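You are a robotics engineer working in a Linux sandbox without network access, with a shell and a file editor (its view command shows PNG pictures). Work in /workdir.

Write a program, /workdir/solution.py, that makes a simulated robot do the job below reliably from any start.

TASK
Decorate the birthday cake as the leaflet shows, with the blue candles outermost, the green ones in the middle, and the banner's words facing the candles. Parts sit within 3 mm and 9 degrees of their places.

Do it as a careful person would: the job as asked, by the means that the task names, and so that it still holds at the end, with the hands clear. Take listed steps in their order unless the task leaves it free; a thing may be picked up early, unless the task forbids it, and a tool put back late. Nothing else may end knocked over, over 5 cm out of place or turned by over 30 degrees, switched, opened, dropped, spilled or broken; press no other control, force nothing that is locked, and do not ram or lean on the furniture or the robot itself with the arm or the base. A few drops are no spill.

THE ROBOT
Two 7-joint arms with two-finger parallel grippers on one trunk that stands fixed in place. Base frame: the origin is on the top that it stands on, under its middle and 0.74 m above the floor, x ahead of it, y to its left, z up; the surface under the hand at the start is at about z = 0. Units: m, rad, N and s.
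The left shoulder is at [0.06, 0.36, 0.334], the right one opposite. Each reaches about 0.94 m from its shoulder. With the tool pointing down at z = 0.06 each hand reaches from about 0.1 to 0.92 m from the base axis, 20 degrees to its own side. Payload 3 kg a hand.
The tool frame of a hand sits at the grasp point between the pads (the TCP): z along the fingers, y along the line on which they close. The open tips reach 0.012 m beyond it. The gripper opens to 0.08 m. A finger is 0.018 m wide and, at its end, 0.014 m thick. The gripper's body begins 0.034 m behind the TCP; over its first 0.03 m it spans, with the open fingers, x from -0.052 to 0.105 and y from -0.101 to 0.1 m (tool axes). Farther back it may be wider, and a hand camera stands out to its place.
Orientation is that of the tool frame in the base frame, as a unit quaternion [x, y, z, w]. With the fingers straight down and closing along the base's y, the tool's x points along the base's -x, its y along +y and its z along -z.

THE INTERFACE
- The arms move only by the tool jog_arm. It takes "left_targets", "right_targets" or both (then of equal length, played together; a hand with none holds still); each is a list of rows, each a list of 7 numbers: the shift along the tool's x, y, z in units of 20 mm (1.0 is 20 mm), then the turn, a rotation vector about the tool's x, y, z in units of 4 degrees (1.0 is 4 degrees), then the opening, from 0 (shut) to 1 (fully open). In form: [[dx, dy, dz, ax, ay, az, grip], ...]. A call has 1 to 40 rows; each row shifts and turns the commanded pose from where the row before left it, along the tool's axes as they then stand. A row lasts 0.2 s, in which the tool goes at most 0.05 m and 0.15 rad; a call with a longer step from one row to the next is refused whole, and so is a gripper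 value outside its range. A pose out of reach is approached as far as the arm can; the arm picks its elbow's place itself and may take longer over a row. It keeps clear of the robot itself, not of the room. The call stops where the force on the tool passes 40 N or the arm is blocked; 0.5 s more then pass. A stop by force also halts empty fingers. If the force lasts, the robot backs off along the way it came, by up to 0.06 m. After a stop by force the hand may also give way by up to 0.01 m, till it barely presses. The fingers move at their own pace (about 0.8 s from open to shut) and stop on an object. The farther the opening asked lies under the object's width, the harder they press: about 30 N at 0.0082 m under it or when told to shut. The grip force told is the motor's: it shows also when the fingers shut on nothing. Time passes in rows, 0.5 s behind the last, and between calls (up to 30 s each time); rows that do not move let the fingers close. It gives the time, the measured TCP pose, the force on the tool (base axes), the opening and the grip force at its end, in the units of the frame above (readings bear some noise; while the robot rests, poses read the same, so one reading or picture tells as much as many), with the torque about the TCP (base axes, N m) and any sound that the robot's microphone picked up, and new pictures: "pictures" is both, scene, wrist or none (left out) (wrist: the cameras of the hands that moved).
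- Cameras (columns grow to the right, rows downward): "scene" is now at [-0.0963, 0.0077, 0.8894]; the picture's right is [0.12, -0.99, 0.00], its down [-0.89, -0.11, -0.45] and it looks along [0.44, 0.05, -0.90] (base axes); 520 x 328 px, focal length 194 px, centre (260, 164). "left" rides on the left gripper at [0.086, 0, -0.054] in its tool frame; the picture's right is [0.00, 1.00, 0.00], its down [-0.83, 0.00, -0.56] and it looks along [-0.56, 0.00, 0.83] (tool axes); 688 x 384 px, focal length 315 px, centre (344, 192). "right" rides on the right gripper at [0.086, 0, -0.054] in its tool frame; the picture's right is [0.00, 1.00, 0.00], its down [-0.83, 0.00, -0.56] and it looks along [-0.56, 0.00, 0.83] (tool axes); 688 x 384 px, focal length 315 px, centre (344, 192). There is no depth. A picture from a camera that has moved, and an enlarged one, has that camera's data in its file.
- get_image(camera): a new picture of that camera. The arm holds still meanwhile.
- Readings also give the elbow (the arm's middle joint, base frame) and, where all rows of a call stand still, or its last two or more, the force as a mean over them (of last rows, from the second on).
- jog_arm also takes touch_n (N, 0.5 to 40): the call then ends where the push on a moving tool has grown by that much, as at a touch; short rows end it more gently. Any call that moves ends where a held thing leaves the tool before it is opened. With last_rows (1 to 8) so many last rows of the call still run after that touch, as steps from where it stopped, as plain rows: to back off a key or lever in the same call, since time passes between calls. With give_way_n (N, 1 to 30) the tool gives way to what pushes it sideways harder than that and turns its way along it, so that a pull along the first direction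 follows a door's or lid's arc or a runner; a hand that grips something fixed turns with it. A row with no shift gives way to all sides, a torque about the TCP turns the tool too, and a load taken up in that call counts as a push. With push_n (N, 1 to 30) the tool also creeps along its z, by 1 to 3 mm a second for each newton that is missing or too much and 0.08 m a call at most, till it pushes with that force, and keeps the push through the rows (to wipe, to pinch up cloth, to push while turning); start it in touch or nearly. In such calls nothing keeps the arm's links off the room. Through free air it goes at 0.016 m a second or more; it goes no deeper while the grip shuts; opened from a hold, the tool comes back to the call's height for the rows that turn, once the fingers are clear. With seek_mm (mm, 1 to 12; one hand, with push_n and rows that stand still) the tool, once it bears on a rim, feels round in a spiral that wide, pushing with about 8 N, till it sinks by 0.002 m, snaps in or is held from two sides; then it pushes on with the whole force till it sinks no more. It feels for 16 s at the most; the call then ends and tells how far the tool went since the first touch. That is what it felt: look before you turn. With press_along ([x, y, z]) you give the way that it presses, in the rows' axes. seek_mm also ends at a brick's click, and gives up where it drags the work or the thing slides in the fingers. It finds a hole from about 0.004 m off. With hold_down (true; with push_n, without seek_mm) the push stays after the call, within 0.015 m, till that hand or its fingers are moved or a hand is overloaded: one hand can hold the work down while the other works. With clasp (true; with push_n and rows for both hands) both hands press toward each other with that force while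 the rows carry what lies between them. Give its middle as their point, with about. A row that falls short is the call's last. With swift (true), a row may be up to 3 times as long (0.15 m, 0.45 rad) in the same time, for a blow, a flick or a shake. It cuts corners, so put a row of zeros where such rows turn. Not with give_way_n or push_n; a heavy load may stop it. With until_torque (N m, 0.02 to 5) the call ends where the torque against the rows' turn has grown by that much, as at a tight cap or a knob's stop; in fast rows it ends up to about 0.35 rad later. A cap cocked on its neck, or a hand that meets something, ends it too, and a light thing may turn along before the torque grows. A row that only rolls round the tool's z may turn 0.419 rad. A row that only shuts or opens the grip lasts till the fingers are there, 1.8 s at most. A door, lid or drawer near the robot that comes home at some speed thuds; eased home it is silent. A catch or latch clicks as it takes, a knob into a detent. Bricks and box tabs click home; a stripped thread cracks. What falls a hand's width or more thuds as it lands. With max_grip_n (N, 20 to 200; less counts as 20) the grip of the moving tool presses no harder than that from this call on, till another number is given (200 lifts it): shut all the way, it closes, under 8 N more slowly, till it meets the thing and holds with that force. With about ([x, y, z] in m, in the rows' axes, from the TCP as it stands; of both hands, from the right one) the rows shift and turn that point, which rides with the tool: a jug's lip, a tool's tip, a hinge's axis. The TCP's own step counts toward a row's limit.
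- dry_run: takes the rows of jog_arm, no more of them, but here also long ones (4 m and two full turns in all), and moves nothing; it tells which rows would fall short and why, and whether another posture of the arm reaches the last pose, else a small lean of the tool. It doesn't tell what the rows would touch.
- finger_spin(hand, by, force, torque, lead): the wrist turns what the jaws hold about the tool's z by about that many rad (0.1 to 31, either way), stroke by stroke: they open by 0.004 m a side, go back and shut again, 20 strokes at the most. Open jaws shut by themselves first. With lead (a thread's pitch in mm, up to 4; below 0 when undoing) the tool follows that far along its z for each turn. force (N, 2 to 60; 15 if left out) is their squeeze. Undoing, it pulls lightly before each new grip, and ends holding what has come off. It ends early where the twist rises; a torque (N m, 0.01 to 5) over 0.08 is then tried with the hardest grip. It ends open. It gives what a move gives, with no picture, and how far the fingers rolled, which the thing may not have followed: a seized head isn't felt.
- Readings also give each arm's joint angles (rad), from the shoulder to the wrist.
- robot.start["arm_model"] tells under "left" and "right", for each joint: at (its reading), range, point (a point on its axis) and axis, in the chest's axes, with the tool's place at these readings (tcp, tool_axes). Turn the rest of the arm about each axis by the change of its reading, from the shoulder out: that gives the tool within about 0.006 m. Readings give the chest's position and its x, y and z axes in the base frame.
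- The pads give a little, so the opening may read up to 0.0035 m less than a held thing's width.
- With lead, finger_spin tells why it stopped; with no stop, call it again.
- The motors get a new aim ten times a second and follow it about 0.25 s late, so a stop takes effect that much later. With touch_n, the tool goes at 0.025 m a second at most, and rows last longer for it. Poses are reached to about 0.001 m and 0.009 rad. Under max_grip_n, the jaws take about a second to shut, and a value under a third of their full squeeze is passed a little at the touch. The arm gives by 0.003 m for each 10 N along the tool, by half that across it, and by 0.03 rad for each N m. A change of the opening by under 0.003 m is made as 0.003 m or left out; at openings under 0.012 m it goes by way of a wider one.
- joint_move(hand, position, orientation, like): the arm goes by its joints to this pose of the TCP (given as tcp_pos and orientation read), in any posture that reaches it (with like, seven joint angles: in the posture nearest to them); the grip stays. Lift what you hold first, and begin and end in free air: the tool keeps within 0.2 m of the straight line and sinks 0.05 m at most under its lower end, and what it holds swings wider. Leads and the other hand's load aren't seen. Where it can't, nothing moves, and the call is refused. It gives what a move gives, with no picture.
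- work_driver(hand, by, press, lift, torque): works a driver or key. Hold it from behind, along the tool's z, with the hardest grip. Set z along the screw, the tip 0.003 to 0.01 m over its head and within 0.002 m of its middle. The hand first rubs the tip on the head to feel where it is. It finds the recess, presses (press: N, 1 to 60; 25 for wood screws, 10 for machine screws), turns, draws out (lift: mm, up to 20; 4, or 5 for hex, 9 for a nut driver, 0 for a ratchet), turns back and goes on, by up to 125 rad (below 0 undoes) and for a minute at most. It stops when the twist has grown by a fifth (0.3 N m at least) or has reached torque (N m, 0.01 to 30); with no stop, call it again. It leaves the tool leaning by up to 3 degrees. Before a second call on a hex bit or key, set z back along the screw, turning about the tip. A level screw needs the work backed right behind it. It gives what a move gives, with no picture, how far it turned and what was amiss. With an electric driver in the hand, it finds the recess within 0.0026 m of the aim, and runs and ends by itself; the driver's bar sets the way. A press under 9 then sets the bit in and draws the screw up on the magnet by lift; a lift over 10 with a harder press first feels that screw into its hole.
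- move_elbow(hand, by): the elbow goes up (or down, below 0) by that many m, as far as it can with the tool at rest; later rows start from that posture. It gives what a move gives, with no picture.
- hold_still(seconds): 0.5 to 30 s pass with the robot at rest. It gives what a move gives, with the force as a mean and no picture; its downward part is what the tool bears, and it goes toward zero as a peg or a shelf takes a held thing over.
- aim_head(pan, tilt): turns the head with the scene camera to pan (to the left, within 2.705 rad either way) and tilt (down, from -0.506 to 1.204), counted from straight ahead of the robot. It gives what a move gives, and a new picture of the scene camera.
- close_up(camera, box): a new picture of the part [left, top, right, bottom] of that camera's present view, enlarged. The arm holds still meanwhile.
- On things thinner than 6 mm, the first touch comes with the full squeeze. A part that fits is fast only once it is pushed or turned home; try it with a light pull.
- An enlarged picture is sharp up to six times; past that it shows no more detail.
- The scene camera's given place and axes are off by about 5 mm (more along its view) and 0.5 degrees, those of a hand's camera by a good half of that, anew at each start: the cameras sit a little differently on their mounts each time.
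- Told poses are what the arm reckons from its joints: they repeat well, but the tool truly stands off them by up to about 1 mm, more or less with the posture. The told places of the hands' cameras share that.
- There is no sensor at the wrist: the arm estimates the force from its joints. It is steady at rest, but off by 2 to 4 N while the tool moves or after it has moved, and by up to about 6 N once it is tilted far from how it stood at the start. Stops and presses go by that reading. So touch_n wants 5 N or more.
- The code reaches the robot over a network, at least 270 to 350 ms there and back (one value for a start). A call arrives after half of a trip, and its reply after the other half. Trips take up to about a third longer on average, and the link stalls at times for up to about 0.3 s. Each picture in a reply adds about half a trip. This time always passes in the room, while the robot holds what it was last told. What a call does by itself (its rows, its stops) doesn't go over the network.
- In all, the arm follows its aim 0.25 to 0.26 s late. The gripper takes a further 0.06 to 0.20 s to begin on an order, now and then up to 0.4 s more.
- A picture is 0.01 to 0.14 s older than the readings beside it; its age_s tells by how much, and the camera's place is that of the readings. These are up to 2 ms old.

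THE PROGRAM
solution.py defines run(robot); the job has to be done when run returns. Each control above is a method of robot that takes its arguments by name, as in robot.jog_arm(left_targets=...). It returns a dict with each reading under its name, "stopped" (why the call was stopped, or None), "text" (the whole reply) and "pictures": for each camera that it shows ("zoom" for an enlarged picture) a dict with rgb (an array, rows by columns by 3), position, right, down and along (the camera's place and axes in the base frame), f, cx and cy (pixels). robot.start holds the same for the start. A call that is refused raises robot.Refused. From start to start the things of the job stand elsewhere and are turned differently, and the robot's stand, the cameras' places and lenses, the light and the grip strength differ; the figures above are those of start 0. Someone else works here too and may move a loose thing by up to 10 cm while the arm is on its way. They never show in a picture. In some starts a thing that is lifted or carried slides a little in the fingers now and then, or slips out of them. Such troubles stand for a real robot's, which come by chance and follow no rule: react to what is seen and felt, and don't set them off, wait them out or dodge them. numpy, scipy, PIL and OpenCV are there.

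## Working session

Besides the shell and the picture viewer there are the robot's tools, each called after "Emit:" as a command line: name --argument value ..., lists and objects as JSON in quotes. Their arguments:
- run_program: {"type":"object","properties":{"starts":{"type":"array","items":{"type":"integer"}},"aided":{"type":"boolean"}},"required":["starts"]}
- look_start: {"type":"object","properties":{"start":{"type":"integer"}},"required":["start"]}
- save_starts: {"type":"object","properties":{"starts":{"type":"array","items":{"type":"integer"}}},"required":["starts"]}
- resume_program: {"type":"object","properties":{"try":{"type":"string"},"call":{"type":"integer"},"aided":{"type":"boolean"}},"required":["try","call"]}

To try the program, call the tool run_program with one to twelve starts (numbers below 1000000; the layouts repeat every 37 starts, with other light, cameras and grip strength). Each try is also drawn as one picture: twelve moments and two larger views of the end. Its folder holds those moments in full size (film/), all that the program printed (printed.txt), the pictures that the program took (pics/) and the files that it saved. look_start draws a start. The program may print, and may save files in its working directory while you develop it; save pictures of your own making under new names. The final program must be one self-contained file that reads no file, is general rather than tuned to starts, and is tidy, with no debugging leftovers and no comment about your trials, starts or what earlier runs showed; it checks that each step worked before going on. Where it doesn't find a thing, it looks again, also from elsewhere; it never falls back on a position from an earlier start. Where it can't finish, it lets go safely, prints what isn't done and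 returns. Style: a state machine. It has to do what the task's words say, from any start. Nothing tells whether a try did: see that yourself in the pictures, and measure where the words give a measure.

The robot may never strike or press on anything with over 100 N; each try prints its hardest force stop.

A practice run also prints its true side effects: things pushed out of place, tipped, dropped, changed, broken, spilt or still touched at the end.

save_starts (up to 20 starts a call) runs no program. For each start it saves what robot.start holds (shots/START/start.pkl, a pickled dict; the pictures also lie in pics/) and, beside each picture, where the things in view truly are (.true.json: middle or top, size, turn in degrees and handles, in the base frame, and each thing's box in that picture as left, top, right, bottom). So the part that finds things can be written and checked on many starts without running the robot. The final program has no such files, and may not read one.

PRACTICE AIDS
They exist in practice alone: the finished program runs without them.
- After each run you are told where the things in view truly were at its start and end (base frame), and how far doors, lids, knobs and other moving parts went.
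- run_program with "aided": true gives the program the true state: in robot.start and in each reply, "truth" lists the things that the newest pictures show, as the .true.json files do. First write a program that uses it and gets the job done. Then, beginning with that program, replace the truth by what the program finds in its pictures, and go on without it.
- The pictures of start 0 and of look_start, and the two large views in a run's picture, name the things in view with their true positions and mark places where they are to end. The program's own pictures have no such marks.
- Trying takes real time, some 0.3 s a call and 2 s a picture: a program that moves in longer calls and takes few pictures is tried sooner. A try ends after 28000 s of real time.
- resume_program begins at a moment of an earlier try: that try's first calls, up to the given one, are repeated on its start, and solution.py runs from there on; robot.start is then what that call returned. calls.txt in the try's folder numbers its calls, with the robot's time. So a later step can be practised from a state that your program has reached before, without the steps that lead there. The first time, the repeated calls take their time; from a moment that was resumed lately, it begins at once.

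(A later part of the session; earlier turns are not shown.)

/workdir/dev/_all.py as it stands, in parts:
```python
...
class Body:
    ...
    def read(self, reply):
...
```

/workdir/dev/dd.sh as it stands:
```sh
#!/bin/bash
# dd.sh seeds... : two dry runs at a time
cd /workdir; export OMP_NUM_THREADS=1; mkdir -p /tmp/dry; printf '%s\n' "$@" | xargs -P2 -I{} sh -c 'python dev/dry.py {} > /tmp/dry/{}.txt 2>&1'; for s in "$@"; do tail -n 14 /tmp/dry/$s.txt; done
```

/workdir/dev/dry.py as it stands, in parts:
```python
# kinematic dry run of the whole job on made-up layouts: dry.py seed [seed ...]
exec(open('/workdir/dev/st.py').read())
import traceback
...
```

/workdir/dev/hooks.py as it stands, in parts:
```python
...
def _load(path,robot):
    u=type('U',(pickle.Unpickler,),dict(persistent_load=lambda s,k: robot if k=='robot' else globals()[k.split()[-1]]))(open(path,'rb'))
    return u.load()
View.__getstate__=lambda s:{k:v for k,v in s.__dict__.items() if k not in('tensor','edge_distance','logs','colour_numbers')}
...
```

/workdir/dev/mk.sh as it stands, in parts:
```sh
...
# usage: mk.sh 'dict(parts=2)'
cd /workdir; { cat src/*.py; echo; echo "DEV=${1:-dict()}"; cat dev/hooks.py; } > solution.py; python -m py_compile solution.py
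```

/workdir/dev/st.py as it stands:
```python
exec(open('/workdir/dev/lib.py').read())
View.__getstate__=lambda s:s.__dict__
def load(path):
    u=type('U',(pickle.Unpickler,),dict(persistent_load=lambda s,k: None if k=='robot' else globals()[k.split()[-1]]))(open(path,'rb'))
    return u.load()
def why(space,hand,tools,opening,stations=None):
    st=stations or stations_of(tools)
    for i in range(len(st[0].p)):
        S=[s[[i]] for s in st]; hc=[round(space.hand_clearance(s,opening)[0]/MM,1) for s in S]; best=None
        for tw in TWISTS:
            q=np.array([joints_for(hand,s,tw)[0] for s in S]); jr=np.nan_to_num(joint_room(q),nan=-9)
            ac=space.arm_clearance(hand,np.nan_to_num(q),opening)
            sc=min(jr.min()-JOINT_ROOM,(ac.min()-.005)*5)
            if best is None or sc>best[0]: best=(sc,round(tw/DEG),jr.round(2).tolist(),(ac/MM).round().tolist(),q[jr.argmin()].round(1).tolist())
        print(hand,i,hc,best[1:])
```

```bash
cd /workdir; cat src/i_crew.py
```

```text
# ---------------------------------------------------------------- the two arms at the table

GRIP_FORCE = 20
TOUCH_FORCE = 5
BUMP_FORCE = 9
BASE_ROOMS = [(*shoulder[:2], 0.103, 0.14) for shoulder in SHOULDER.values()]  # that the robot keeps its hands out of


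@dataclass
class Load:
    """A part in a hand."""
    hand: str
    part: Part
    hold: Hold


class Crew(Body):
    """Moves the arms among the things on the table, and takes pictures with what is known to stand in the way."""

    def __init__(self, robot, table, rng):
        super().__init__(robot)
        self.table, self.rng = table, rng
        self.load = None

    def holds_part(self, hand):
        return self.load is not None and self.load.hand == hand

    def carried(self):
        """The held part, at its present pose."""
        self.load.part.pose = self.tool[self.load.hand] @ self.load.hold.tool.inverse()
        return self.load.part

    def note_grasp(self, pose):
        """Takes a measured pose of the held part as its place in the fingers."""
        self.load.hold = Hold(pose.inverse() @ self.tool[self.load.hand], self.load.hold.width, 0.0)
        self.carried()

    def check_load(self):
        if self.load and self.opening[self.load.hand] < max(self.load.hold.width - 5 * MM, MM):
            part, self.load = self.carried(), None
            raise Lost(part, "has slipped out of the fingers")

    def jog(self, hand, *targets, **options):
        stopped = super().jog(hand, *targets, **options)
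        self.check_load()
        return stopped

    def joint_move(self, hand, q, splits=3):
        try:
            return super().joint_move(hand, q, splits)
        finally:
            self.check_load()

    def load_balls(self, hand):
        if not self.holds_part(hand):
            return NO_BALLS
        return moved_balls(self.load.hold.tool.inverse(), self.load.part.shape.balls)

    def fixed_space(self, without=()):
        space = self.table.space([*without, self.load.part] if self.load else without)
        return replace(space, drums=space.drums + BASE_ROOMS, refused=self.refused[-3:])

    def space_beside(self, hand, stations=None, space=None):
        """The free space with this hand's arm in it, where it is or at the stations."""
        space = space or self.fixed_space()
        for q in [self.q[hand]] if stations is None else stations:
            space = space.with_arm(hand, q, self.opening[hand], self.load_balls(hand))
        return space

    def try_travel(self, hand, goal):
        """Goes to the posture if there is a way past the other arm as it stands. Returns its success."""
        space, burden = self.space_beside(OTHER[hand]), (self.opening[hand], self.load_balls(hand))
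        leave, enter = (doorway(space, hand, q, *burden, self.rng) for q in (self.q[hand], goal))
        if enter is None:
            return False
        if leave is not None and leave is not self.q[hand]:
            self.steer(hand, tool_pose(hand, leave), speed=0.1)
        route = find_route(space, hand, self.q[hand], enter, *burden, self.rng)
        if not (route and all(self.joint_move(hand, piece) for q in route for piece in pieces(hand, self.q[hand], q))):
            return False
        if enter is not goal and self.steer(hand, tool_pose(hand, goal), speed=0.1):
            raise Trouble(f"the {hand} arm was stopped on its way")
        return True

    def travel(self, hand, stations):
        """Goes to the first of the postures; the other arm first makes way for all of them."""
        other, bare = OTHER[hand], Space(-9 * np.ones(3), 9 * np.ones(3))
        for attempt in range(4):
            if attempt:
                self.make_way(other, [self.q[hand], *stations])
            if attempt == 3:
                self.make_way(hand)
            space = self.space_beside(other, space=bare)
            gap = space.clearance(hand, stations, self.opening[hand], self.load_balls(hand), SHOULDER_SLACK).min()
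            if gap > (0.004 if attempt else 0.03) and self.try_travel(hand, stations[0]):
                return
        raise Trouble(f"the {hand} arm finds no way")

    def make_way(self, hand, stations=None):
        """Takes the arm up and out to its own side, clear of the other arm at the stations."""
        count, side = 300, SIDE[hand]
        spots = self.rng.uniform((0.15, 0.2, 0.4), (0.55, 0.7, 0.65), (count, 3))
        tools = Pose(spots * (1, side, 1), rotation(self.rng.normal(size=(count, 3)) * (0.3, 0.3, 0.8)) @ TOOL_DOWN)
        space = self.space_beside(OTHER[hand], stations)
        cost = 4 * norm(spots - (0.4, 0.55, 0.5))
        for posture in postures(space, hand, [tools], self.opening[hand], cost, self.q[hand], least=0.035, most=4):
            if self.try_travel(hand, posture.q[0]):
                return True
        return False

    def steer(self, hand, *targets, **options):
        """Like jog, but allows for how far the tool stands off its commanded pose."""
        offset = self.tool[hand].inverse() @ self.aim[hand]
        return self.jog(hand, *(target @ offset for target in targets), **options)

    def arm_screens(self, hand, q):
        return [Thing(hand_shape(round(self.opening[hand], 3)), tool_pose(hand, q)),
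                Balls(with_radius(arm_balls(hand, q), ARM_BALLS[:, 4]))]

    def shoot(self, hand, points=None, margin=0.008):
        """A picture, or a close-up of the points."""
        view = self.picture(hand) if points is None else self.close_up(hand, points, margin)
        if self.load:
            self.carried()
        fingers = Thing(hand_shape(round(self.opening[hand], 3), 6), self.tool[hand])
        view.in_way = [fingers, *self.arm_screens(OTHER[hand], self.q[OTHER[hand]])]
        view.screens = self.table.screens()
        view.doubt = 0.3 * MM + 0.004 * (view.pose.p[2] if points is None else norm(np.mean(points, 0) - view.pose.p))
        return view

    def eyes_round(self, target, distances, elevations, count=900):
        """Random places for a camera round the target."""
        rise, distance = self.rng.uniform(*elevations, count)[:, None] * DEG, self.rng.uniform(*distances, count)
        directions = np.cos(rise) * heading(self.rng.uniform(-np.pi, np.pi, count)) + np.sin(rise) * UP
        return target + distance[:, None] * directions

    def lookouts(self, hand, space, points, eyes, screens, cost=0.0, most=4):
        """Postures from which the hand's camera has the points in sight."""
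        tools = view_poses(points.mean(0), eyes, self.rng)
        local = (tools @ CAMERA_MOUNT).to_local(points)
        framed = (np.abs(local[..., :2] / local[..., 2:] + (0, 0.13)) < (0.95, 0.42)).all(-1)
        hidden = 1 - np.mean(framed.T & [in_sight(screens, eyes, point, 1.5 * MM) for point in points], axis=0)
        cost = np.where(hidden < 0.5, cost + 6 * hidden, np.inf)
        return postures(space, hand, [tools], self.opening[hand], cost, self.q[hand], least=0.025, most=most)

    def look_at(self, points, eyes, cost=0.0, without=()):
        """Brings whichever free hand does it best to one of the eyes, and returns that hand."""
        space, screens = self.fixed_space(), self.table.screens(without)
        found = [(posture, hand) for hand in HANDS if not self.holds_part(hand)
                 for posture in self.lookouts(hand, space, points, eyes, screens, cost, 2)]
        for posture, hand in sorted(found, key=lambda pair: pair[0].cost):
            try:
                self.travel(hand, posture.q)
            except Trouble as trouble:
                print(trouble)
                continue
            if not in_sight(self.arm_screens(OTHER[hand], self.q[OTHER[hand]]), points, self.camera(hand).p, 0.02).all():
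                self.make_way(OTHER[hand])
            return hand
        raise Trouble("no camera gets a view")


class Gauge:
    """Views of a seat from the working hand's camera and from the free hand's, which is moved about for it."""

    def __init__(self, crew, seat, reach):
        self.crew, self.seat, self.reach, self.observer = crew, seat, reach, OTHER[reach.hand]
        self.marks, self.found = crew.table.marks(seat), []
        self.latest = {}  # the last view of each camera, from which the next one takes its offset

    @property
    def mouths(self):
        return mouths_of(self.marks)

    def move_observer(self, tool, part, others):
        """To where the seat shows beside the working hand at this tool pose, from another side than the others."""
        crew, reach, mouths, is_hole = self.crew, self.reach, self.mouths, not self.seat.on
        points = np.concatenate([mouths + rise * UP for rise in (0.002, 0.008, 0.018 if is_hole else -0.006)])
        screens = crew.table.screens([part, *self.marks]) + crew.arm_screens(reach.hand, reach.q[2])[1:]
        screens.append(Thing(hand_shape(round(crew.opening[reach.hand], 3)), tool))
        eyes = crew.eyes_round(mouths.mean(0), (0.15, 0.42), (17, 58) if is_hole else (8, 45), 2000)
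        sights = mouths.mean(0) - eyes
        cost = 5 * np.max([dot(unit(sights), unit(mouths.mean(0) - other)) ** 2 for other in others], axis=0)
        cost += 4 * norm(sights) + 2 * (unit(sights)[:, 2] + (0.5 if is_hole else 0.35)) ** 2
        cost += 8 * ~in_sight(screens, eyes, points[0], 2.5 * MM)
        space = crew.space_beside(reach.hand, reach.q[1:])
        self.latest.pop(self.observer, None)
        for attempt in range(2):
            if attempt:
                crew.make_way(self.observer, reach.q[1:])
            for posture in crew.lookouts(self.observer, space, points, eyes, screens, cost, 4):
                if crew.try_travel(self.observer, posture.q[0]):
                    return
        raise Trouble(f"the {self.observer} camera gets no view of the seat")

    def view(self, hand, points):
        view, earlier = self.crew.shoot(hand, points), self.latest.get(hand)
        if earlier and earlier.offset.any():
            view.shift(earlier.offset, 0.4 * MM)
        self.latest[hand] = view
        return view

    def register(self, views):
        """Finds the seat's marks, and shifts the views till they agree on them. Tells which show which mark."""
        shown = []
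        for mark in self.marks:
            shift, tilt = (0.3 * MM, 0.4 * DEG) if mark in self.found else (2.5 * MM, 1.5 * DEG)
            turns = [tilt * mark.pose.x, tilt * mark.pose.y] if self.seat.on else []
            freedom = Freedom(mouths_of([mark])[0], [shift * EX, shift * EY, 0.4 * shift * UP], turns)
            clear = [view.without(mark, self.crew.table.base_of(self.seat)) for view in views]
            fit = fit_pose(mark.shape, mark.pose, freedom, clear, self.crew.rng, 2500)
            shown.append(fit.borne_out(20 if self.seat.on else 8))
            if shown[-1].any():
                mark.pose = fit.pose
                self.found.append(mark)
            for view, pixels in compress(zip(views, fit.shifts), shown[-1]):
                view.shift(-view.pose.R[:, :2] @ pixels / view.scale_at(mark.middle), 0.08 * MM)
        for view in views:
            if not view.offset.any():
                view.doubt = 2 * MM
        return np.array(shown)

    def spread(self, views, shown):
        """The sine of the widest angle between views that show a mark, for the mark that is worst off."""
        sights = unit(np.array([view.pose.p for view in views]) - self.mouths.mean(0))
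        sines = norm(np.cross(sights[:, None], sights))
        return min(sines[np.ix_(good, good)].max(initial=0) for good in shown)
```

```bash
cd /workdir; python - <<'E'
s=open('dev/st.py').read()
s=s.replace("    return u.load()","""    j=u.load()
    for k in ('drags','alarms','reviews','strokes'): j.__dict__.setdefault(k,0)
    j.__dict__.setdefault('gauge',None)
    for p in j.table.parts:
        for v in p.views: v.__dict__.setdefault('offset',np.zeros(3))
    return j""")
open('dev/st.py','w').write(s)
s=open('dev/hooks.py').read()
s=s.replace("    return u.load()","""    j=u.load()
    for k in ('drags','alarms','reviews','strokes'): j.__dict__.setdefault(k,0)
    j.__dict__.setdefault('gauge',None)
    for p in j.table.parts:
        for v in p.views: v.__dict__.setdefault('offset',np.zeros(3))
    return j""")
open('dev/hooks.py','w').write(s)
E
cat dev/lib.py | head -12; ls runs/017_start2/states | tail -3
(dev/dd.sh 017_start13@0272:0:1 017_start4@0239:0:1 017_start5@0227:0:1 017_start1@0111:0:1 017_start0@0331:0:3 > /tmp/dd1.txt 2>&1 &) ; cat src/a_geom.py src/b_arm.py
```

```text
import glob,os
_src=''.join(open(f).read() for f in sorted(glob.glob('/workdir/src/*.py')))
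open('/workdir/dev/_all.py','w').write(_src)
exec(compile(_src,'/workdir/dev/_all.py','exec'))
import pickle,json,time
np.set_printoptions(suppress=True,linewidth=170,precision=4)
import sys; sys.path.insert(0,'/workdir/dev')
from mont import mont
def recs(run,tag=None):
    out=[]
    for f in sorted(glob.glob(run+'/rec*.pkl')):
        d=pickle.load(open(f,'rb')); d['file']=f
0602_choose.pkl
0611_choose.pkl
0613_choose.pkl
"""Decorates the birthday cake as its leaflet shows.

The order is the leaflet's: roses and posts, banner, stars, candle holders, candles.
Loose parts are picked up by the spike and passed to the other hand, which takes the head.
Each part is lined up with its seat in the cameras of both hands before it is lowered.
Lengths are in metres and angles in radians, in the robot's base frame unless said otherwise.
"""
from copy import copy
from dataclasses import dataclass, field, replace
from functools import cache, cached_property, partial
from itertools import compress, permutations

import cv2
import numpy as np
from scipy.spatial import ConvexHull
from scipy.spatial.transform import Rotation

MM = 0.001
DEG = np.pi / 180
EX, EY, UP = np.eye(3)
TOOL_DOWN = np.diag([-1.0, 1.0, -1.0])


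class Trouble(Exception):
    """A step did not work; the state machine decides how to go on."""


class Lost(Exception):
    """A part is not where it was thought to be."""

    def __init__(self, part, what):
        super().__init__(f"the {part.kind.name} {what}")
        self.part = part


# ---------------------------------------------------------------- geometry

def dot(a, b):
    return np.sum(a * b, axis=-1)


def norm(v):
    return np.sqrt(dot(v, v))


def unit(v):
    v = np.asarray(v, float)
    return v / np.maximum(norm(v), 1e-12)[..., None]


def angle_between(a, b):
    return np.arccos(np.clip(dot(unit(a), unit(b)), -1, 1))


def wrap(angle):
    return (angle + np.pi) % (2 * np.pi) - np.pi


def rotation(vector):
    vector = np.asarray(vector, float)
    return Rotation.from_rotvec(vector.reshape(-1, 3)).as_matrix().reshape(vector.shape + (3,))


def turn(axis, angle):
    return rotation(np.asarray(angle, float)[..., None] * axis)


def rotation_vector(matrix):
    return Rotation.from_matrix(matrix.reshape(-1, 3, 3)).as_rotvec().reshape(matrix.shape[:-1])


def swing(a, b):
    """The smallest rotation that takes direction a to direction b."""
    axis = np.cross(a, b)
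    axis = np.where(norm(axis)[..., None] < 1e-9, np.cross(a, [0.6, 0.48, 0.64]), axis)
    return turn(unit(axis), angle_between(a, b))


def grid(*axes):
    return [a.ravel() for a in np.meshgrid(*axes, indexing="ij")]


def circle(count):
    return np.arange(count) * 2 * np.pi / count


def heading(angle):
    return np.stack([np.cos(angle), np.sin(angle), np.zeros_like(angle)], -1)


class Pose:
    """One rigid pose, or an array of them."""

    def __init__(self, p=(0, 0, 0), R=np.eye(3)):
        p, R = np.asarray(p, float), np.asarray(R, float)
        shape = np.broadcast_shapes(p.shape[:-1], R.shape[:-2])
        self.p = np.array(np.broadcast_to(p, shape + (3,)))
        self.R = np.array(np.broadcast_to(R, shape + (3, 3)))

    x = property(lambda self: self.R[..., 0])
    y = property(lambda self: self.R[..., 1])
    z = property(lambda self: self.R[..., 2])
    yaw = property(lambda self: np.arctan2(self.R[..., 1, 0], self.R[..., 0, 0]))

    def __getitem__(self, index):
        return Pose(self.p[index], self.R[index])

    def __matmul__(self, other):
        return Pose(self.p + (self.R @ other.p[..., None])[..., 0], self.R @ other.R)

    def inverse(self):
        back = np.swapaxes(self.R, -1, -2)
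        return Pose(-(back @ self.p[..., None])[..., 0], back)

    def shifted(self, by):
        return Pose(self.p + by, self.R)

    def to_world(self, points):
        return points @ np.swapaxes(self.R, -1, -2) + self.p[..., None, :]

    def to_local(self, points):
        return (points - self.p[..., None, :]) @ self.R

    def at(self, *point):
        return self.p + self.R @ np.array(point, float)

    def gap_to(self, other):
        """The distance and the angle between two poses."""
        cosine = (np.sum(self.R * other.R, axis=(-1, -2)) - 1) / 2
        return norm(self.p - other.p), np.arccos(np.clip(cosine, -1, 1))

    def toward(self, other, share):
        share = np.asarray(share, float)[..., None]
        spin = rotation_vector(other.R @ self.R.T)
        return Pose(self.p + share * (other.p - self.p), rotation(share * spin) @ self.R)


def flat_pose(x, y, yaw):
    return Pose(np.stack([x, y, np.zeros_like(x)], -1), turn(UP, yaw))


def join(poses):
    return Pose(np.concatenate([a.p.reshape(-1, 3) for a in poses]),
                np.concatenate([a.R.reshape(-1, 3, 3) for a in poses]))


# ---------------------------------------------------------------- the arms

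HANDS = ("left", "right")
OTHER = {"left": "right", "right": "left"}
SIDE = {"left": 1.0, "right": -1.0}
SHOULDER = {hand: np.array([0.06, 0.36 * SIDE[hand], 0.334]) for hand in HANDS}
LINKS = ((0, 0, 0), (0, 0, -1), (0, 0.316, 1), (0.0825, 0, 1),
         (-0.0825, 0.384, -1), (0, 0, 1), (0.088, 0, 1))  # offset, length, quarter twists
WRIST_TO_TOOL = 0.207
JOINT_LOW = np.array([-2.862, -1.727, -2.862, 0.105, -2.862, -0.575, -3.647])
JOINT_HIGH = np.array([2.862, 1.727, 2.862, 3.036, 2.862, 3.124, 2.076])
FULL_OPENING = 0.08


def link_poses(hand, q):
    """The frames of the seven links and of the tool, along the last array axis."""
    mirror = -SIDE[hand]
    angles = q * np.array([mirror, 1, mirror, -1, mirror, -1, mirror]) + np.pi * (np.arange(7) == 5)
    x, y, z, p = (np.broadcast_to(v, q.shape[:-1] + (3,)) for v in (EX, EY, UP, SHOULDER[hand]))
    places, axes = [], []
    for i, (offset, length, twist) in enumerate(LINKS):
        if twist:
            y, z = twist * z, -twist * y
        p = p + offset * x + length * z
        c, s = np.cos(angles[..., i, None]), np.sin(angles[..., i, None])
        x, y = c * x + s * y, c * y - s * x
        places.append(p)
        axes.append(np.stack([x, y, z], -1))
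    places.append(p + WRIST_TO_TOOL * z)
    axes.append(np.stack([-x, -y, z], -1))
    return Pose(np.stack(places, -2), np.stack(axes, -3))


def tool_pose(hand, q):
    links = link_poses(hand, q)
    return Pose(links.p[..., 7, :], links.R[..., 7, :, :])


def elbow_swivel(hand, q):
    """How far the elbow is swung from its highest place, about the shoulder-wrist line."""
    links = link_poses(hand, q)
    line, elbow = unit(links.p[..., 4, :] - SHOULDER[hand]), links.p[..., 3, :] - SHOULDER[hand]
    top = unit(UP - line[..., 2:] * line)
    return np.arctan2(dot(elbow, np.cross(line, top)), dot(elbow, top))


def natural_wrist(hand, tool):
    """The flange's place from the shoulder, and the usual direction of the last link's offset."""
    flange = tool.p - WRIST_TO_TOOL * tool.z - SHOULDER[hand]
    lean = unit(flange) - 0.7 * UP
    return flange, unit(lean - dot(lean, tool.z)[..., None] * tool.z)


def twist_of(hand, q):
    """The arm's free motion as one number: the elbow's swivel plus the wrist's turn round the tool."""
    links, tool = link_poses(hand, q), tool_pose(hand, q)
    _, usual = natural_wrist(hand, tool)
    offset = links.x[..., 5, :]
    return elbow_swivel(hand, q) + np.arctan2(dot(offset, np.cross(usual, tool.z)), dot(offset, usual))


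def joints_for(hand, tool, twist):
    """Inverse kinematics for a given twist (see twist_of); NaN where the pose is out of reach."""
    flange, usual = natural_wrist(hand, tool)
    z7, sideways = tool.z, np.cross(usual, tool.z)
    upper, lower = np.hypot(0.316, 0.0825), np.hypot(0.384, 0.0825)
    twist = np.asarray(twist, float)[..., None] + 0 * flange[..., :1]
    spin, before = 0.3 * twist, None
    for _ in range(9):
        x6 = np.cos(spin) * usual + np.sin(spin) * sideways
        wrist = flange - 0.088 * x6
        reach = norm(wrist)[..., None]
        line = wrist / reach
        top = unit(UP - line[..., 2:] * line)
        out = np.cos(twist - spin) * top + np.sin(twist - spin) * np.cross(line, top)
        cosine = np.clip((upper ** 2 + reach ** 2 - lower ** 2) / (2 * upper * reach), -1, 1)
        elbow = cosine * line + np.sqrt(1 - cosine ** 2) * out
        z4, z6 = np.cross(line, out), np.cross(z7, x6)
        forearm = unit(wrist - upper * elbow)
        z5 = (0.384 * forearm - 0.0825 * np.cross(z4, forearm)) / lower
        skew = dot(z5, z6)[..., None]
        slope = 1.5 if before is None else (skew - before[1]) / (spin - before[0] + 1e-12)
        before = spin, skew
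        spin = spin - np.clip(skew / np.maximum(slope, 0.2), -0.5, 0.5)
    z3 = (0.316 * elbow + 0.0825 * np.cross(z4, elbow)) / upper
    x3 = np.cross(z3, z4)
    q1, q2 = np.arctan2(z3[..., 1], z3[..., 0]), np.arccos(np.clip(z3[..., 2], -1, 1))
    z2 = heading(q1 + np.pi / 2)
    q3 = np.arctan2(dot(x3, z2), dot(x3, np.cross(z2, z3)))
    flip = np.abs(q3) > np.pi / 2
    q1, q2, q3 = wrap(q1 + flip * np.pi), np.where(flip, -q2, q2), wrap(q3 + flip * np.pi)
    q4 = np.arctan2(dot(z5, x3), dot(z5, z3)) % (2 * np.pi)
    q5 = np.arctan2(dot(z6, np.cross(z5, z4)), dot(z6, z4))
    q6 = np.arctan2(dot(z5, x6), dot(z5, z7))
    mirror = -SIDE[hand]
    q7 = wrap(mirror * np.arctan2(-dot(tool.x, z6), -dot(tool.x, x6)) + np.pi / 4) - np.pi / 4
    q = np.stack([mirror * q1, q2, mirror * q3, q4, mirror * q5, q6, q7], -1)
    failed = (np.abs(skew[..., 0]) > 1e-3) | (reach[..., 0] > upper + lower - 0.004)
    return np.where(failed[..., None], np.nan, q)


def joint_room(q):
    """The distance to the nearest joint limit or stretched posture; negative when out of reach."""
    room = np.minimum(q - JOINT_LOW, JOINT_HIGH - q).min(-1)
    return np.nan_to_num(np.minimum(room, q[..., 3] - 0.6), nan=-1.0)
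```

```bash
cd /workdir; cat src/c_space.py
```

```text
# ---------------------------------------------------------------- free space

# Balls round the links: link, centre in the link's frame, radius.
ARM_BALLS = np.array([
    (0, 0, -.08, 0, .065), (0, 0, -.03, 0, .065), (0, 0, 0, -.12, .065), (0, 0, 0, -.18, .065),
    (1, 0, 0, .03, .065), (1, 0, 0, .08, .065), (1, 0, -.12, 0, .065), (1, 0, -.17, 0, .065),
    (2, 0, 0, -.06, .06), (2, 0, 0, -.1, .065), (2, .08, .06, 0, .06), (2, .08, .02, 0, .06),
    (3, 0, 0, .02, .06), (3, 0, 0, .06, .06), (3, -.08, .095, 0, .065), (3, -.08, .06, 0, .06),
    (4, 0, 0, -.22, .065), (4, 0, .05, -.18, .055), (4, 0, .08, -.13, .04), (4, 0, .09, -.08, .04),
    (4, 0, .035, 0, .06), (4, 0, .08, 0, .06),
    (5, 0, 0, 0, .058), (5, .085, .035, 0, .055), (5, .085, -.01, 0, .055), (5, .04, .01, 0, .055)])
SHOULDER_ROOM = 0.222, 0.18  # that an arm's links and its hand leave round the other shoulder
SHOULDER_SLACK = 0.085  # by so much less in moves along straight lines
# Boxes round the hand without its fingers: lower and upper corner in the tool's frame.
HAND_BOXES = MM * np.array([
    ((-22, -103, -58), (22, 103, -31)), ((-33, -105, -112), (33, 105, -58)),
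    ((-55, -19, -84), (-28, 19, -43)), ((67, -16, -86), (108, 16, -47)),
    ((25, -8, -99), (72, 8, -64)), ((-48, -48, -170), (48, 48, -108)),
    ((-26, -103, -152), (26, 103, -110))])


def hand_boxes(opening):
    g = opening / 2 / MM
    finger = MM * np.array([((-9, g, -6), (9, g + 14.5, 8)), ((-6, g, 8), (6, g + 14.5, 12)),
                            ((-10.5, g + 5, -34), (10.5, g + 26, -9))])
    twin = finger.copy()
    twin[:, :, 1] = -finger[:, ::-1, 1]
    return np.concatenate([finger, twin, HAND_BOXES])


def box_distance(points, low, high):
    beyond = np.maximum(low - points, points - high)
    x, y, z = beyond[..., 0], beyond[..., 1], beyond[..., 2]
    outside = np.sqrt(np.maximum(x, 0) ** 2 + np.maximum(y, 0) ** 2 + np.maximum(z, 0) ** 2)
    return outside + np.minimum(np.maximum(np.maximum(x, y), z), 0)


def hand_distance(points, opening):
    """From points in the tool's frame to the hand."""
    return np.min([box_distance(points, *box) for box in hand_boxes(opening)], axis=0)


def box_edges(boxes, step):
    """Points along the edges of boxes."""
    points = []
    for low, high in boxes:
        counts = np.ceil((high - low) / step).astype(int) + 1
        lattice = np.stack(grid(*map(np.linspace, low, high, counts)), -1)
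        points.append(lattice[(np.isclose(lattice, low) | np.isclose(lattice, high)).sum(1) >= 2])
    return np.concatenate(points)


HAND_EDGES = box_edges(HAND_BOXES, 0.035)


@cache
def hand_points(opening):
    fingers = hand_boxes(opening)[:6]
    return np.concatenate([box_edges(fingers[[0, 3]], 0.01), box_edges(fingers[[1, 2, 4, 5]], 0.015), HAND_EDGES])


def arm_balls(hand, q):
    links = link_poses(hand, q)
    index = ARM_BALLS[:, 0].astype(int)
    return links.p[..., index, :] + (links.R[..., index, :, :] @ ARM_BALLS[:, 1:4, None])[..., 0]


def shoulder_gap(hand, balls, tool):
    """How far an arm keeps out of the room round the other shoulder that joint moves have to leave."""
    shoulder = SHOULDER[OTHER[hand]][None]
    links = (norm(balls - shoulder) - ARM_BALLS[:, 4]).min(-1) - SHOULDER_ROOM[0]
    return np.minimum(links, hand_distance(tool.to_local(shoulder), FULL_OPENING)[..., 0] - SHOULDER_ROOM[1])


def with_radius(points, radius):
    return np.column_stack([points, np.broadcast_to(radius, len(points))])


def moved_balls(pose, balls):
    return with_radius(pose.to_world(balls[:, :3]), balls[:, 3])


NO_BALLS = np.zeros((0, 4))


@dataclass
class Space:
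    """What one arm has to keep clear of."""
    low: np.ndarray  # the free room's corners
    high: np.ndarray
    drums: list = field(default_factory=list)  # x, y, radius and top of upright cylinders
    boxes: list = field(default_factory=list)  # pose, lower and upper corner
    balls: np.ndarray = field(default_factory=NO_BALLS.copy)
    refused: list = field(default_factory=list)  # hands with postures that the robot would not go to

    def with_arm(self, hand, q, opening, load=NO_BALLS):
        tool = tool_pose(hand, q)
        balls = [self.balls, with_radius(arm_balls(hand, q), ARM_BALLS[:, 4] + 0.01),
                 with_radius(tool.to_world(hand_points(opening)), 0), moved_balls(tool, load)]
        boxes = self.boxes + [(tool, *box) for box in hand_boxes(opening)]
        return replace(self, boxes=boxes, balls=np.concatenate(balls))

    def solid_distance(self, points):
        distance = np.minimum(points - self.low, self.high - points).min(-1)
        for x, y, radius, top in self.drums:
            side = np.hypot(points[..., 0] - x, points[..., 1] - y) - radius
            over = points[..., 2] - top
            outside = np.hypot(np.maximum(side, 0), np.maximum(over, 0))
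            distance = np.minimum(distance, outside + np.minimum(np.maximum(side, over), 0))
        for pose, low, high in self.boxes:
            near = norm(points - pose.at(*(low + high) / 2)) < norm(high - low) / 2 + 0.11
            local = (points[near] - pose.p) @ pose.R
            distance[near] = np.minimum(distance[near], box_distance(local, low, high))
        return distance

    def distance(self, points):
        distance = self.solid_distance(points)
        batch = 1 + 10 ** 6 // (1 + distance.size)
        for first in range(0, len(self.balls), batch):
            centres, radius = self.balls[first:first + batch, :3], self.balls[first:first + batch, 3]
            square = dot(points, points)[..., None] - 2 * points @ centres.T + dot(centres, centres)
            distance = np.minimum(distance, (np.sqrt(np.maximum(square, 0)) - radius).min(-1))
        return distance

    def hand_clearance(self, tools, opening, load=NO_BALLS):
        """For an array of tool poses; clearances above 4 cm are not told apart."""
        clearance = np.minimum(self.solid_distance(tools.to_world(hand_points(opening))).min(-1), 0.04)
        balls = self.balls[box_distance(self.balls[:, :3], tools.p.min(0), tools.p.max(0)) < 0.25 + self.balls[:, 3]]
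        local = tools.to_local(balls[:, :3])
        radius = np.broadcast_to(balls[:, 3], local.shape[:-1])
        near = norm(local + 0.07 * UP) < 0.18 + radius
        to_balls = np.ones(near.shape)
        to_balls[near] = hand_distance(local[near], opening) - radius[near]
        clearance = np.minimum(clearance, to_balls.min(-1, initial=1))
        if len(load):
            carried = self.distance(tools.to_world(load[:, :3])) - load[:, 3]
            clearance = np.minimum(clearance, carried.min(-1))
        return clearance

    def arm_clearance(self, hand, q, opening, slack=0.0):
        """For an array of postures: the links against the room, and the arm against itself and the other shoulder."""
        balls, radius, tool = arm_balls(hand, q), ARM_BALLS[:, 4], tool_pose(hand, q)
        wrist = norm(balls[:, :8, None] - balls[:, None, 20:]) - radius[:8, None] - radius[20:]
        gaps = [self.distance(balls[:, 6:]) - radius[6:] - 0.005, wrist.min(-1),
                hand_distance(tool.to_local(balls[:, :20]), opening) - radius[:20]]
        gaps += [0.2 * np.abs(q - bad)[:, :6].max(-1, keepdims=True) - 0.04 for arm, bad in self.refused if arm == hand]
        return np.minimum(np.concatenate(gaps, -1).min(-1), shoulder_gap(hand, balls, tool) + slack)

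    def clearance(self, hand, q, opening, load=NO_BALLS, slack=0.0):
        return np.minimum(self.hand_clearance(tool_pose(hand, q), opening, load),
                          self.arm_clearance(hand, q, opening, slack))


# ---------------------------------------------------------------- planning

TWISTS = DEG * np.arange(-100, 101, 20)
JOINT_ROOM = 0.07
TRAVEL_CLEARANCE = 0.02


@dataclass
class Posture:
    """One candidate of a search, with the joint angles at each of its stations."""
    index: int
    q: np.ndarray
    cost: float


def strain_of(hand, q):
    """How awkward postures are."""
    limits, straight_wrist = np.maximum(0.3 - joint_room(q), 0), np.maximum(0.6 - q[..., 5], 0)
    twisted = 0.04 * q[..., 0] ** 2 + 0.1 * q[..., 4] ** 2
    return 12 * limits ** 2 + 4 * straight_wrist ** 2 + 0.5 * elbow_swivel(hand, q) ** 2 + twisted


def least_strain(hand, tools):
    """For each tool pose the strain of the arm's easiest posture; infinite when out of reach."""
    q = np.array([joints_for(hand, tools, twist) for twist in TWISTS[1::2]])
    return np.where(joint_room(q) > JOINT_ROOM, strain_of(hand, q), np.inf).min(0)


def sweep_clearance(space, stations, opening):
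    """The hand's least clearance at the stations and halfway between them."""
    halves = [Pose((a.p + b.p) / 2, a.R) for a, b in zip(stations, stations[1:])]
    return np.min([space.hand_clearance(tools, opening) for tools in [*stations, *halves]], axis=0)


def postures(space, hand, stations, opening, cost=0.0, near=None, groups=None, least=0.5 * MM, most=8):
    """The cheapest candidates, one of each group, that the arm can take through all stations with one twist.

    Each station is an array of tool poses, with one entry for each candidate.
    """
    count = len(stations[0].p)
    groups = np.arange(count) if groups is None else groups
    index, twist = grid(np.nonzero(np.isfinite(np.broadcast_to(cost, count)))[0], TWISTS)
    q = np.zeros((len(index), 0, 7))
    for station in stations:
        q = np.concatenate([q, joints_for(hand, station[index], twist)[:, None]], 1)
        keep = (joint_room(q[:, -1]) > JOINT_ROOM) & (np.abs(q[:, -1, 3:] - q[:, 0, 3:]).max(-1) < 1.3)
        index, twist, q = index[keep], twist[keep], q[keep]
    cost = np.broadcast_to(cost, count)[index] + strain_of(hand, q).max(-1)
    if near is not None:
        cost = cost + 0.15 * np.abs(q[:, 0] - near).max(-1)
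    clearance, slack = np.full(count, np.inf), SHOULDER_SLACK * (len(stations) > 3)
    to_beat = np.full(groups.max() + 1, np.inf)
    found, waiting = {}, np.argsort(cost)
    while len(waiting):
        batch, waiting = waiting[:150], waiting[150:]
        fresh = np.unique(index[batch][np.isinf(clearance[index[batch]])])
        if len(fresh):
            clearance[fresh] = sweep_clearance(space, [station[fresh] for station in stations], opening)
        batch = batch[clearance[index[batch]] > least]
        if len(batch):
            gaps = space.arm_clearance(hand, q[batch].reshape(-1, 7), opening, slack).reshape(len(batch), -1).min(-1)
            inside = shoulder_gap(hand, arm_balls(hand, q[batch, 0]), stations[0][index[batch]]) < 0
            for i, gap, detour in zip(batch, gaps, inside):
                total = cost[i] + crowding(clearance[index[i]]) + max(1 - gap / 0.04, 0) ** 2 + 0.7 * detour
                if gap > max(least, 0.005) and total < to_beat[groups[index[i]]]:
                    to_beat[groups[index[i]]] = total
                    found[groups[index[i]]] = Posture(index[i], q[i], total)
        limit = np.minimum(to_beat, np.sort(to_beat)[:most].max())[groups[index[waiting]]]
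        known = clearance[index[waiting]]
        waiting = waiting[(known > least) & (cost[waiting] + crowding(known) < limit)]
    return sorted(found.values(), key=lambda posture: posture.cost)[:most]


def crowding(clearance):
    return 0.5 * np.maximum(1 - clearance / 0.015, 0) ** 2 + 1.5 * np.maximum(1 - clearance / 0.003, 0)


def doorway(space, hand, q, opening, load, rng, count=250):
    """The posture itself or, if joint moves may not get there, one from which a straight line leads to it."""
    tool = tool_pose(hand, q)
    if shoulder_gap(hand, arm_balls(hand, q), tool) > 0:
        return q
    shifts = 0.06 * (rng.normal(size=(count, 3)) + unit(tool.p - SHOULDER[OTHER[hand]]) + 0.5 * UP)
    least = min(space.clearance(hand, q[None], opening, load, SHOULDER_SLACK)[0] - MM, 0.004)
    ends = joints_for(hand, tool.shifted(shifts), twist_of(hand, q))
    usable = np.nonzero(joint_room(ends) > JOINT_ROOM)[0]
    if not len(usable):
        return None
    gaps = np.minimum(space.clearance(hand, ends[usable], opening, load), 0.03)
    for i in sorted(np.nonzero(gaps > 0.008)[0], key=lambda i: norm(shifts[usable[i]]) - 3 * gaps[i])[:40]:
        line = joints_for(hand, tool.shifted(np.linspace(0, shifts[usable[i]], 12)), twist_of(hand, q))
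        if (joint_room(line) > 0).all() and space.clearance(hand, line, opening, load, SHOULDER_SLACK).min() > least:
            return line[-1]
    return None


def pieces(hand, start, goal):
    """Postures on a joint move, so close together that the tool keeps near the straight lines between them."""
    path = tool_pose(hand, np.linspace(start, goal, 15)).p
    chord = np.linspace(path[0], path[-1], len(path))
    if norm(path - chord).max() < 0.15 and path[:, 2].min() > chord[:, 2].min() - 0.035:
        return [goal]
    return pieces(hand, start, (start + goal) / 2) + pieces(hand, (start + goal) / 2, goal)


def find_route(space, hand, start, goal, opening, load, rng):
    """Postures that lead from start to goal in straight joint moves, or None."""
    ends = np.array([start, goal])
    end_tools = tool_pose(hand, ends)
    end_gaps = space.clearance(hand, ends, opening, load)

    def is_clear(q):
        tools = tool_pose(hand, q)
        away = np.array([norm(tools.p - p) for p in end_tools.p])
        need = np.minimum((end_gaps[:, None] - MM + 0.1 * away).min(0), TRAVEL_CLEARANCE)
        return space.clearance(hand, q, opening, load) >= need

    def is_open(a, b):
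        q = np.linspace(a, b, 3 + int(np.abs((b - a) * [2, 2, 2, 2, 1, 1, 0.5]).max() / 0.05))
        return is_clear(q[::5]).all() and is_clear(q).all()

    if is_open(start, goal):
        return [goal]
    count = 90
    share = np.clip(rng.uniform(-0.3, 1.3, count), 0, 1)
    between = start + share[:, None] * (goal - start)
    spread = np.linspace(0.02, 0.2, count)[:, None]
    lifted = tool_pose(hand, between).shifted(spread * (rng.normal(size=(count, 3)) * 0.6 + UP))
    vias = joints_for(hand, lifted, twist_of(hand, between) * rng.uniform(0.3, 1.2, count))
    shaken = between + rng.normal(size=(count, 7)) * spread * 2.5
    vias = np.concatenate([vias, shaken])
    vias = vias[joint_room(vias) > JOINT_ROOM]
    vias = vias[is_clear(vias)] if len(vias) else vias
    vias = sorted(vias, key=lambda q: norm(q - start) + norm(q - goal))
    from_start, to_goal = [], []
    for via in vias[:70]:
        first, second = is_open(start, via), is_open(via, goal)
        if first and second:
            return [via, goal]
        if first or second:
            (from_start if first else to_goal).append(via)
    pairs = [(a, b) for a in from_start for b in to_goal]
    pairs.sort(key=lambda pair: norm(pair[0] - start) + norm(pair[1] - pair[0]) + norm(goal - pair[1]))
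    return next(([a, b, goal] for a, b in pairs[:80] if is_open(a, b)), None)
```

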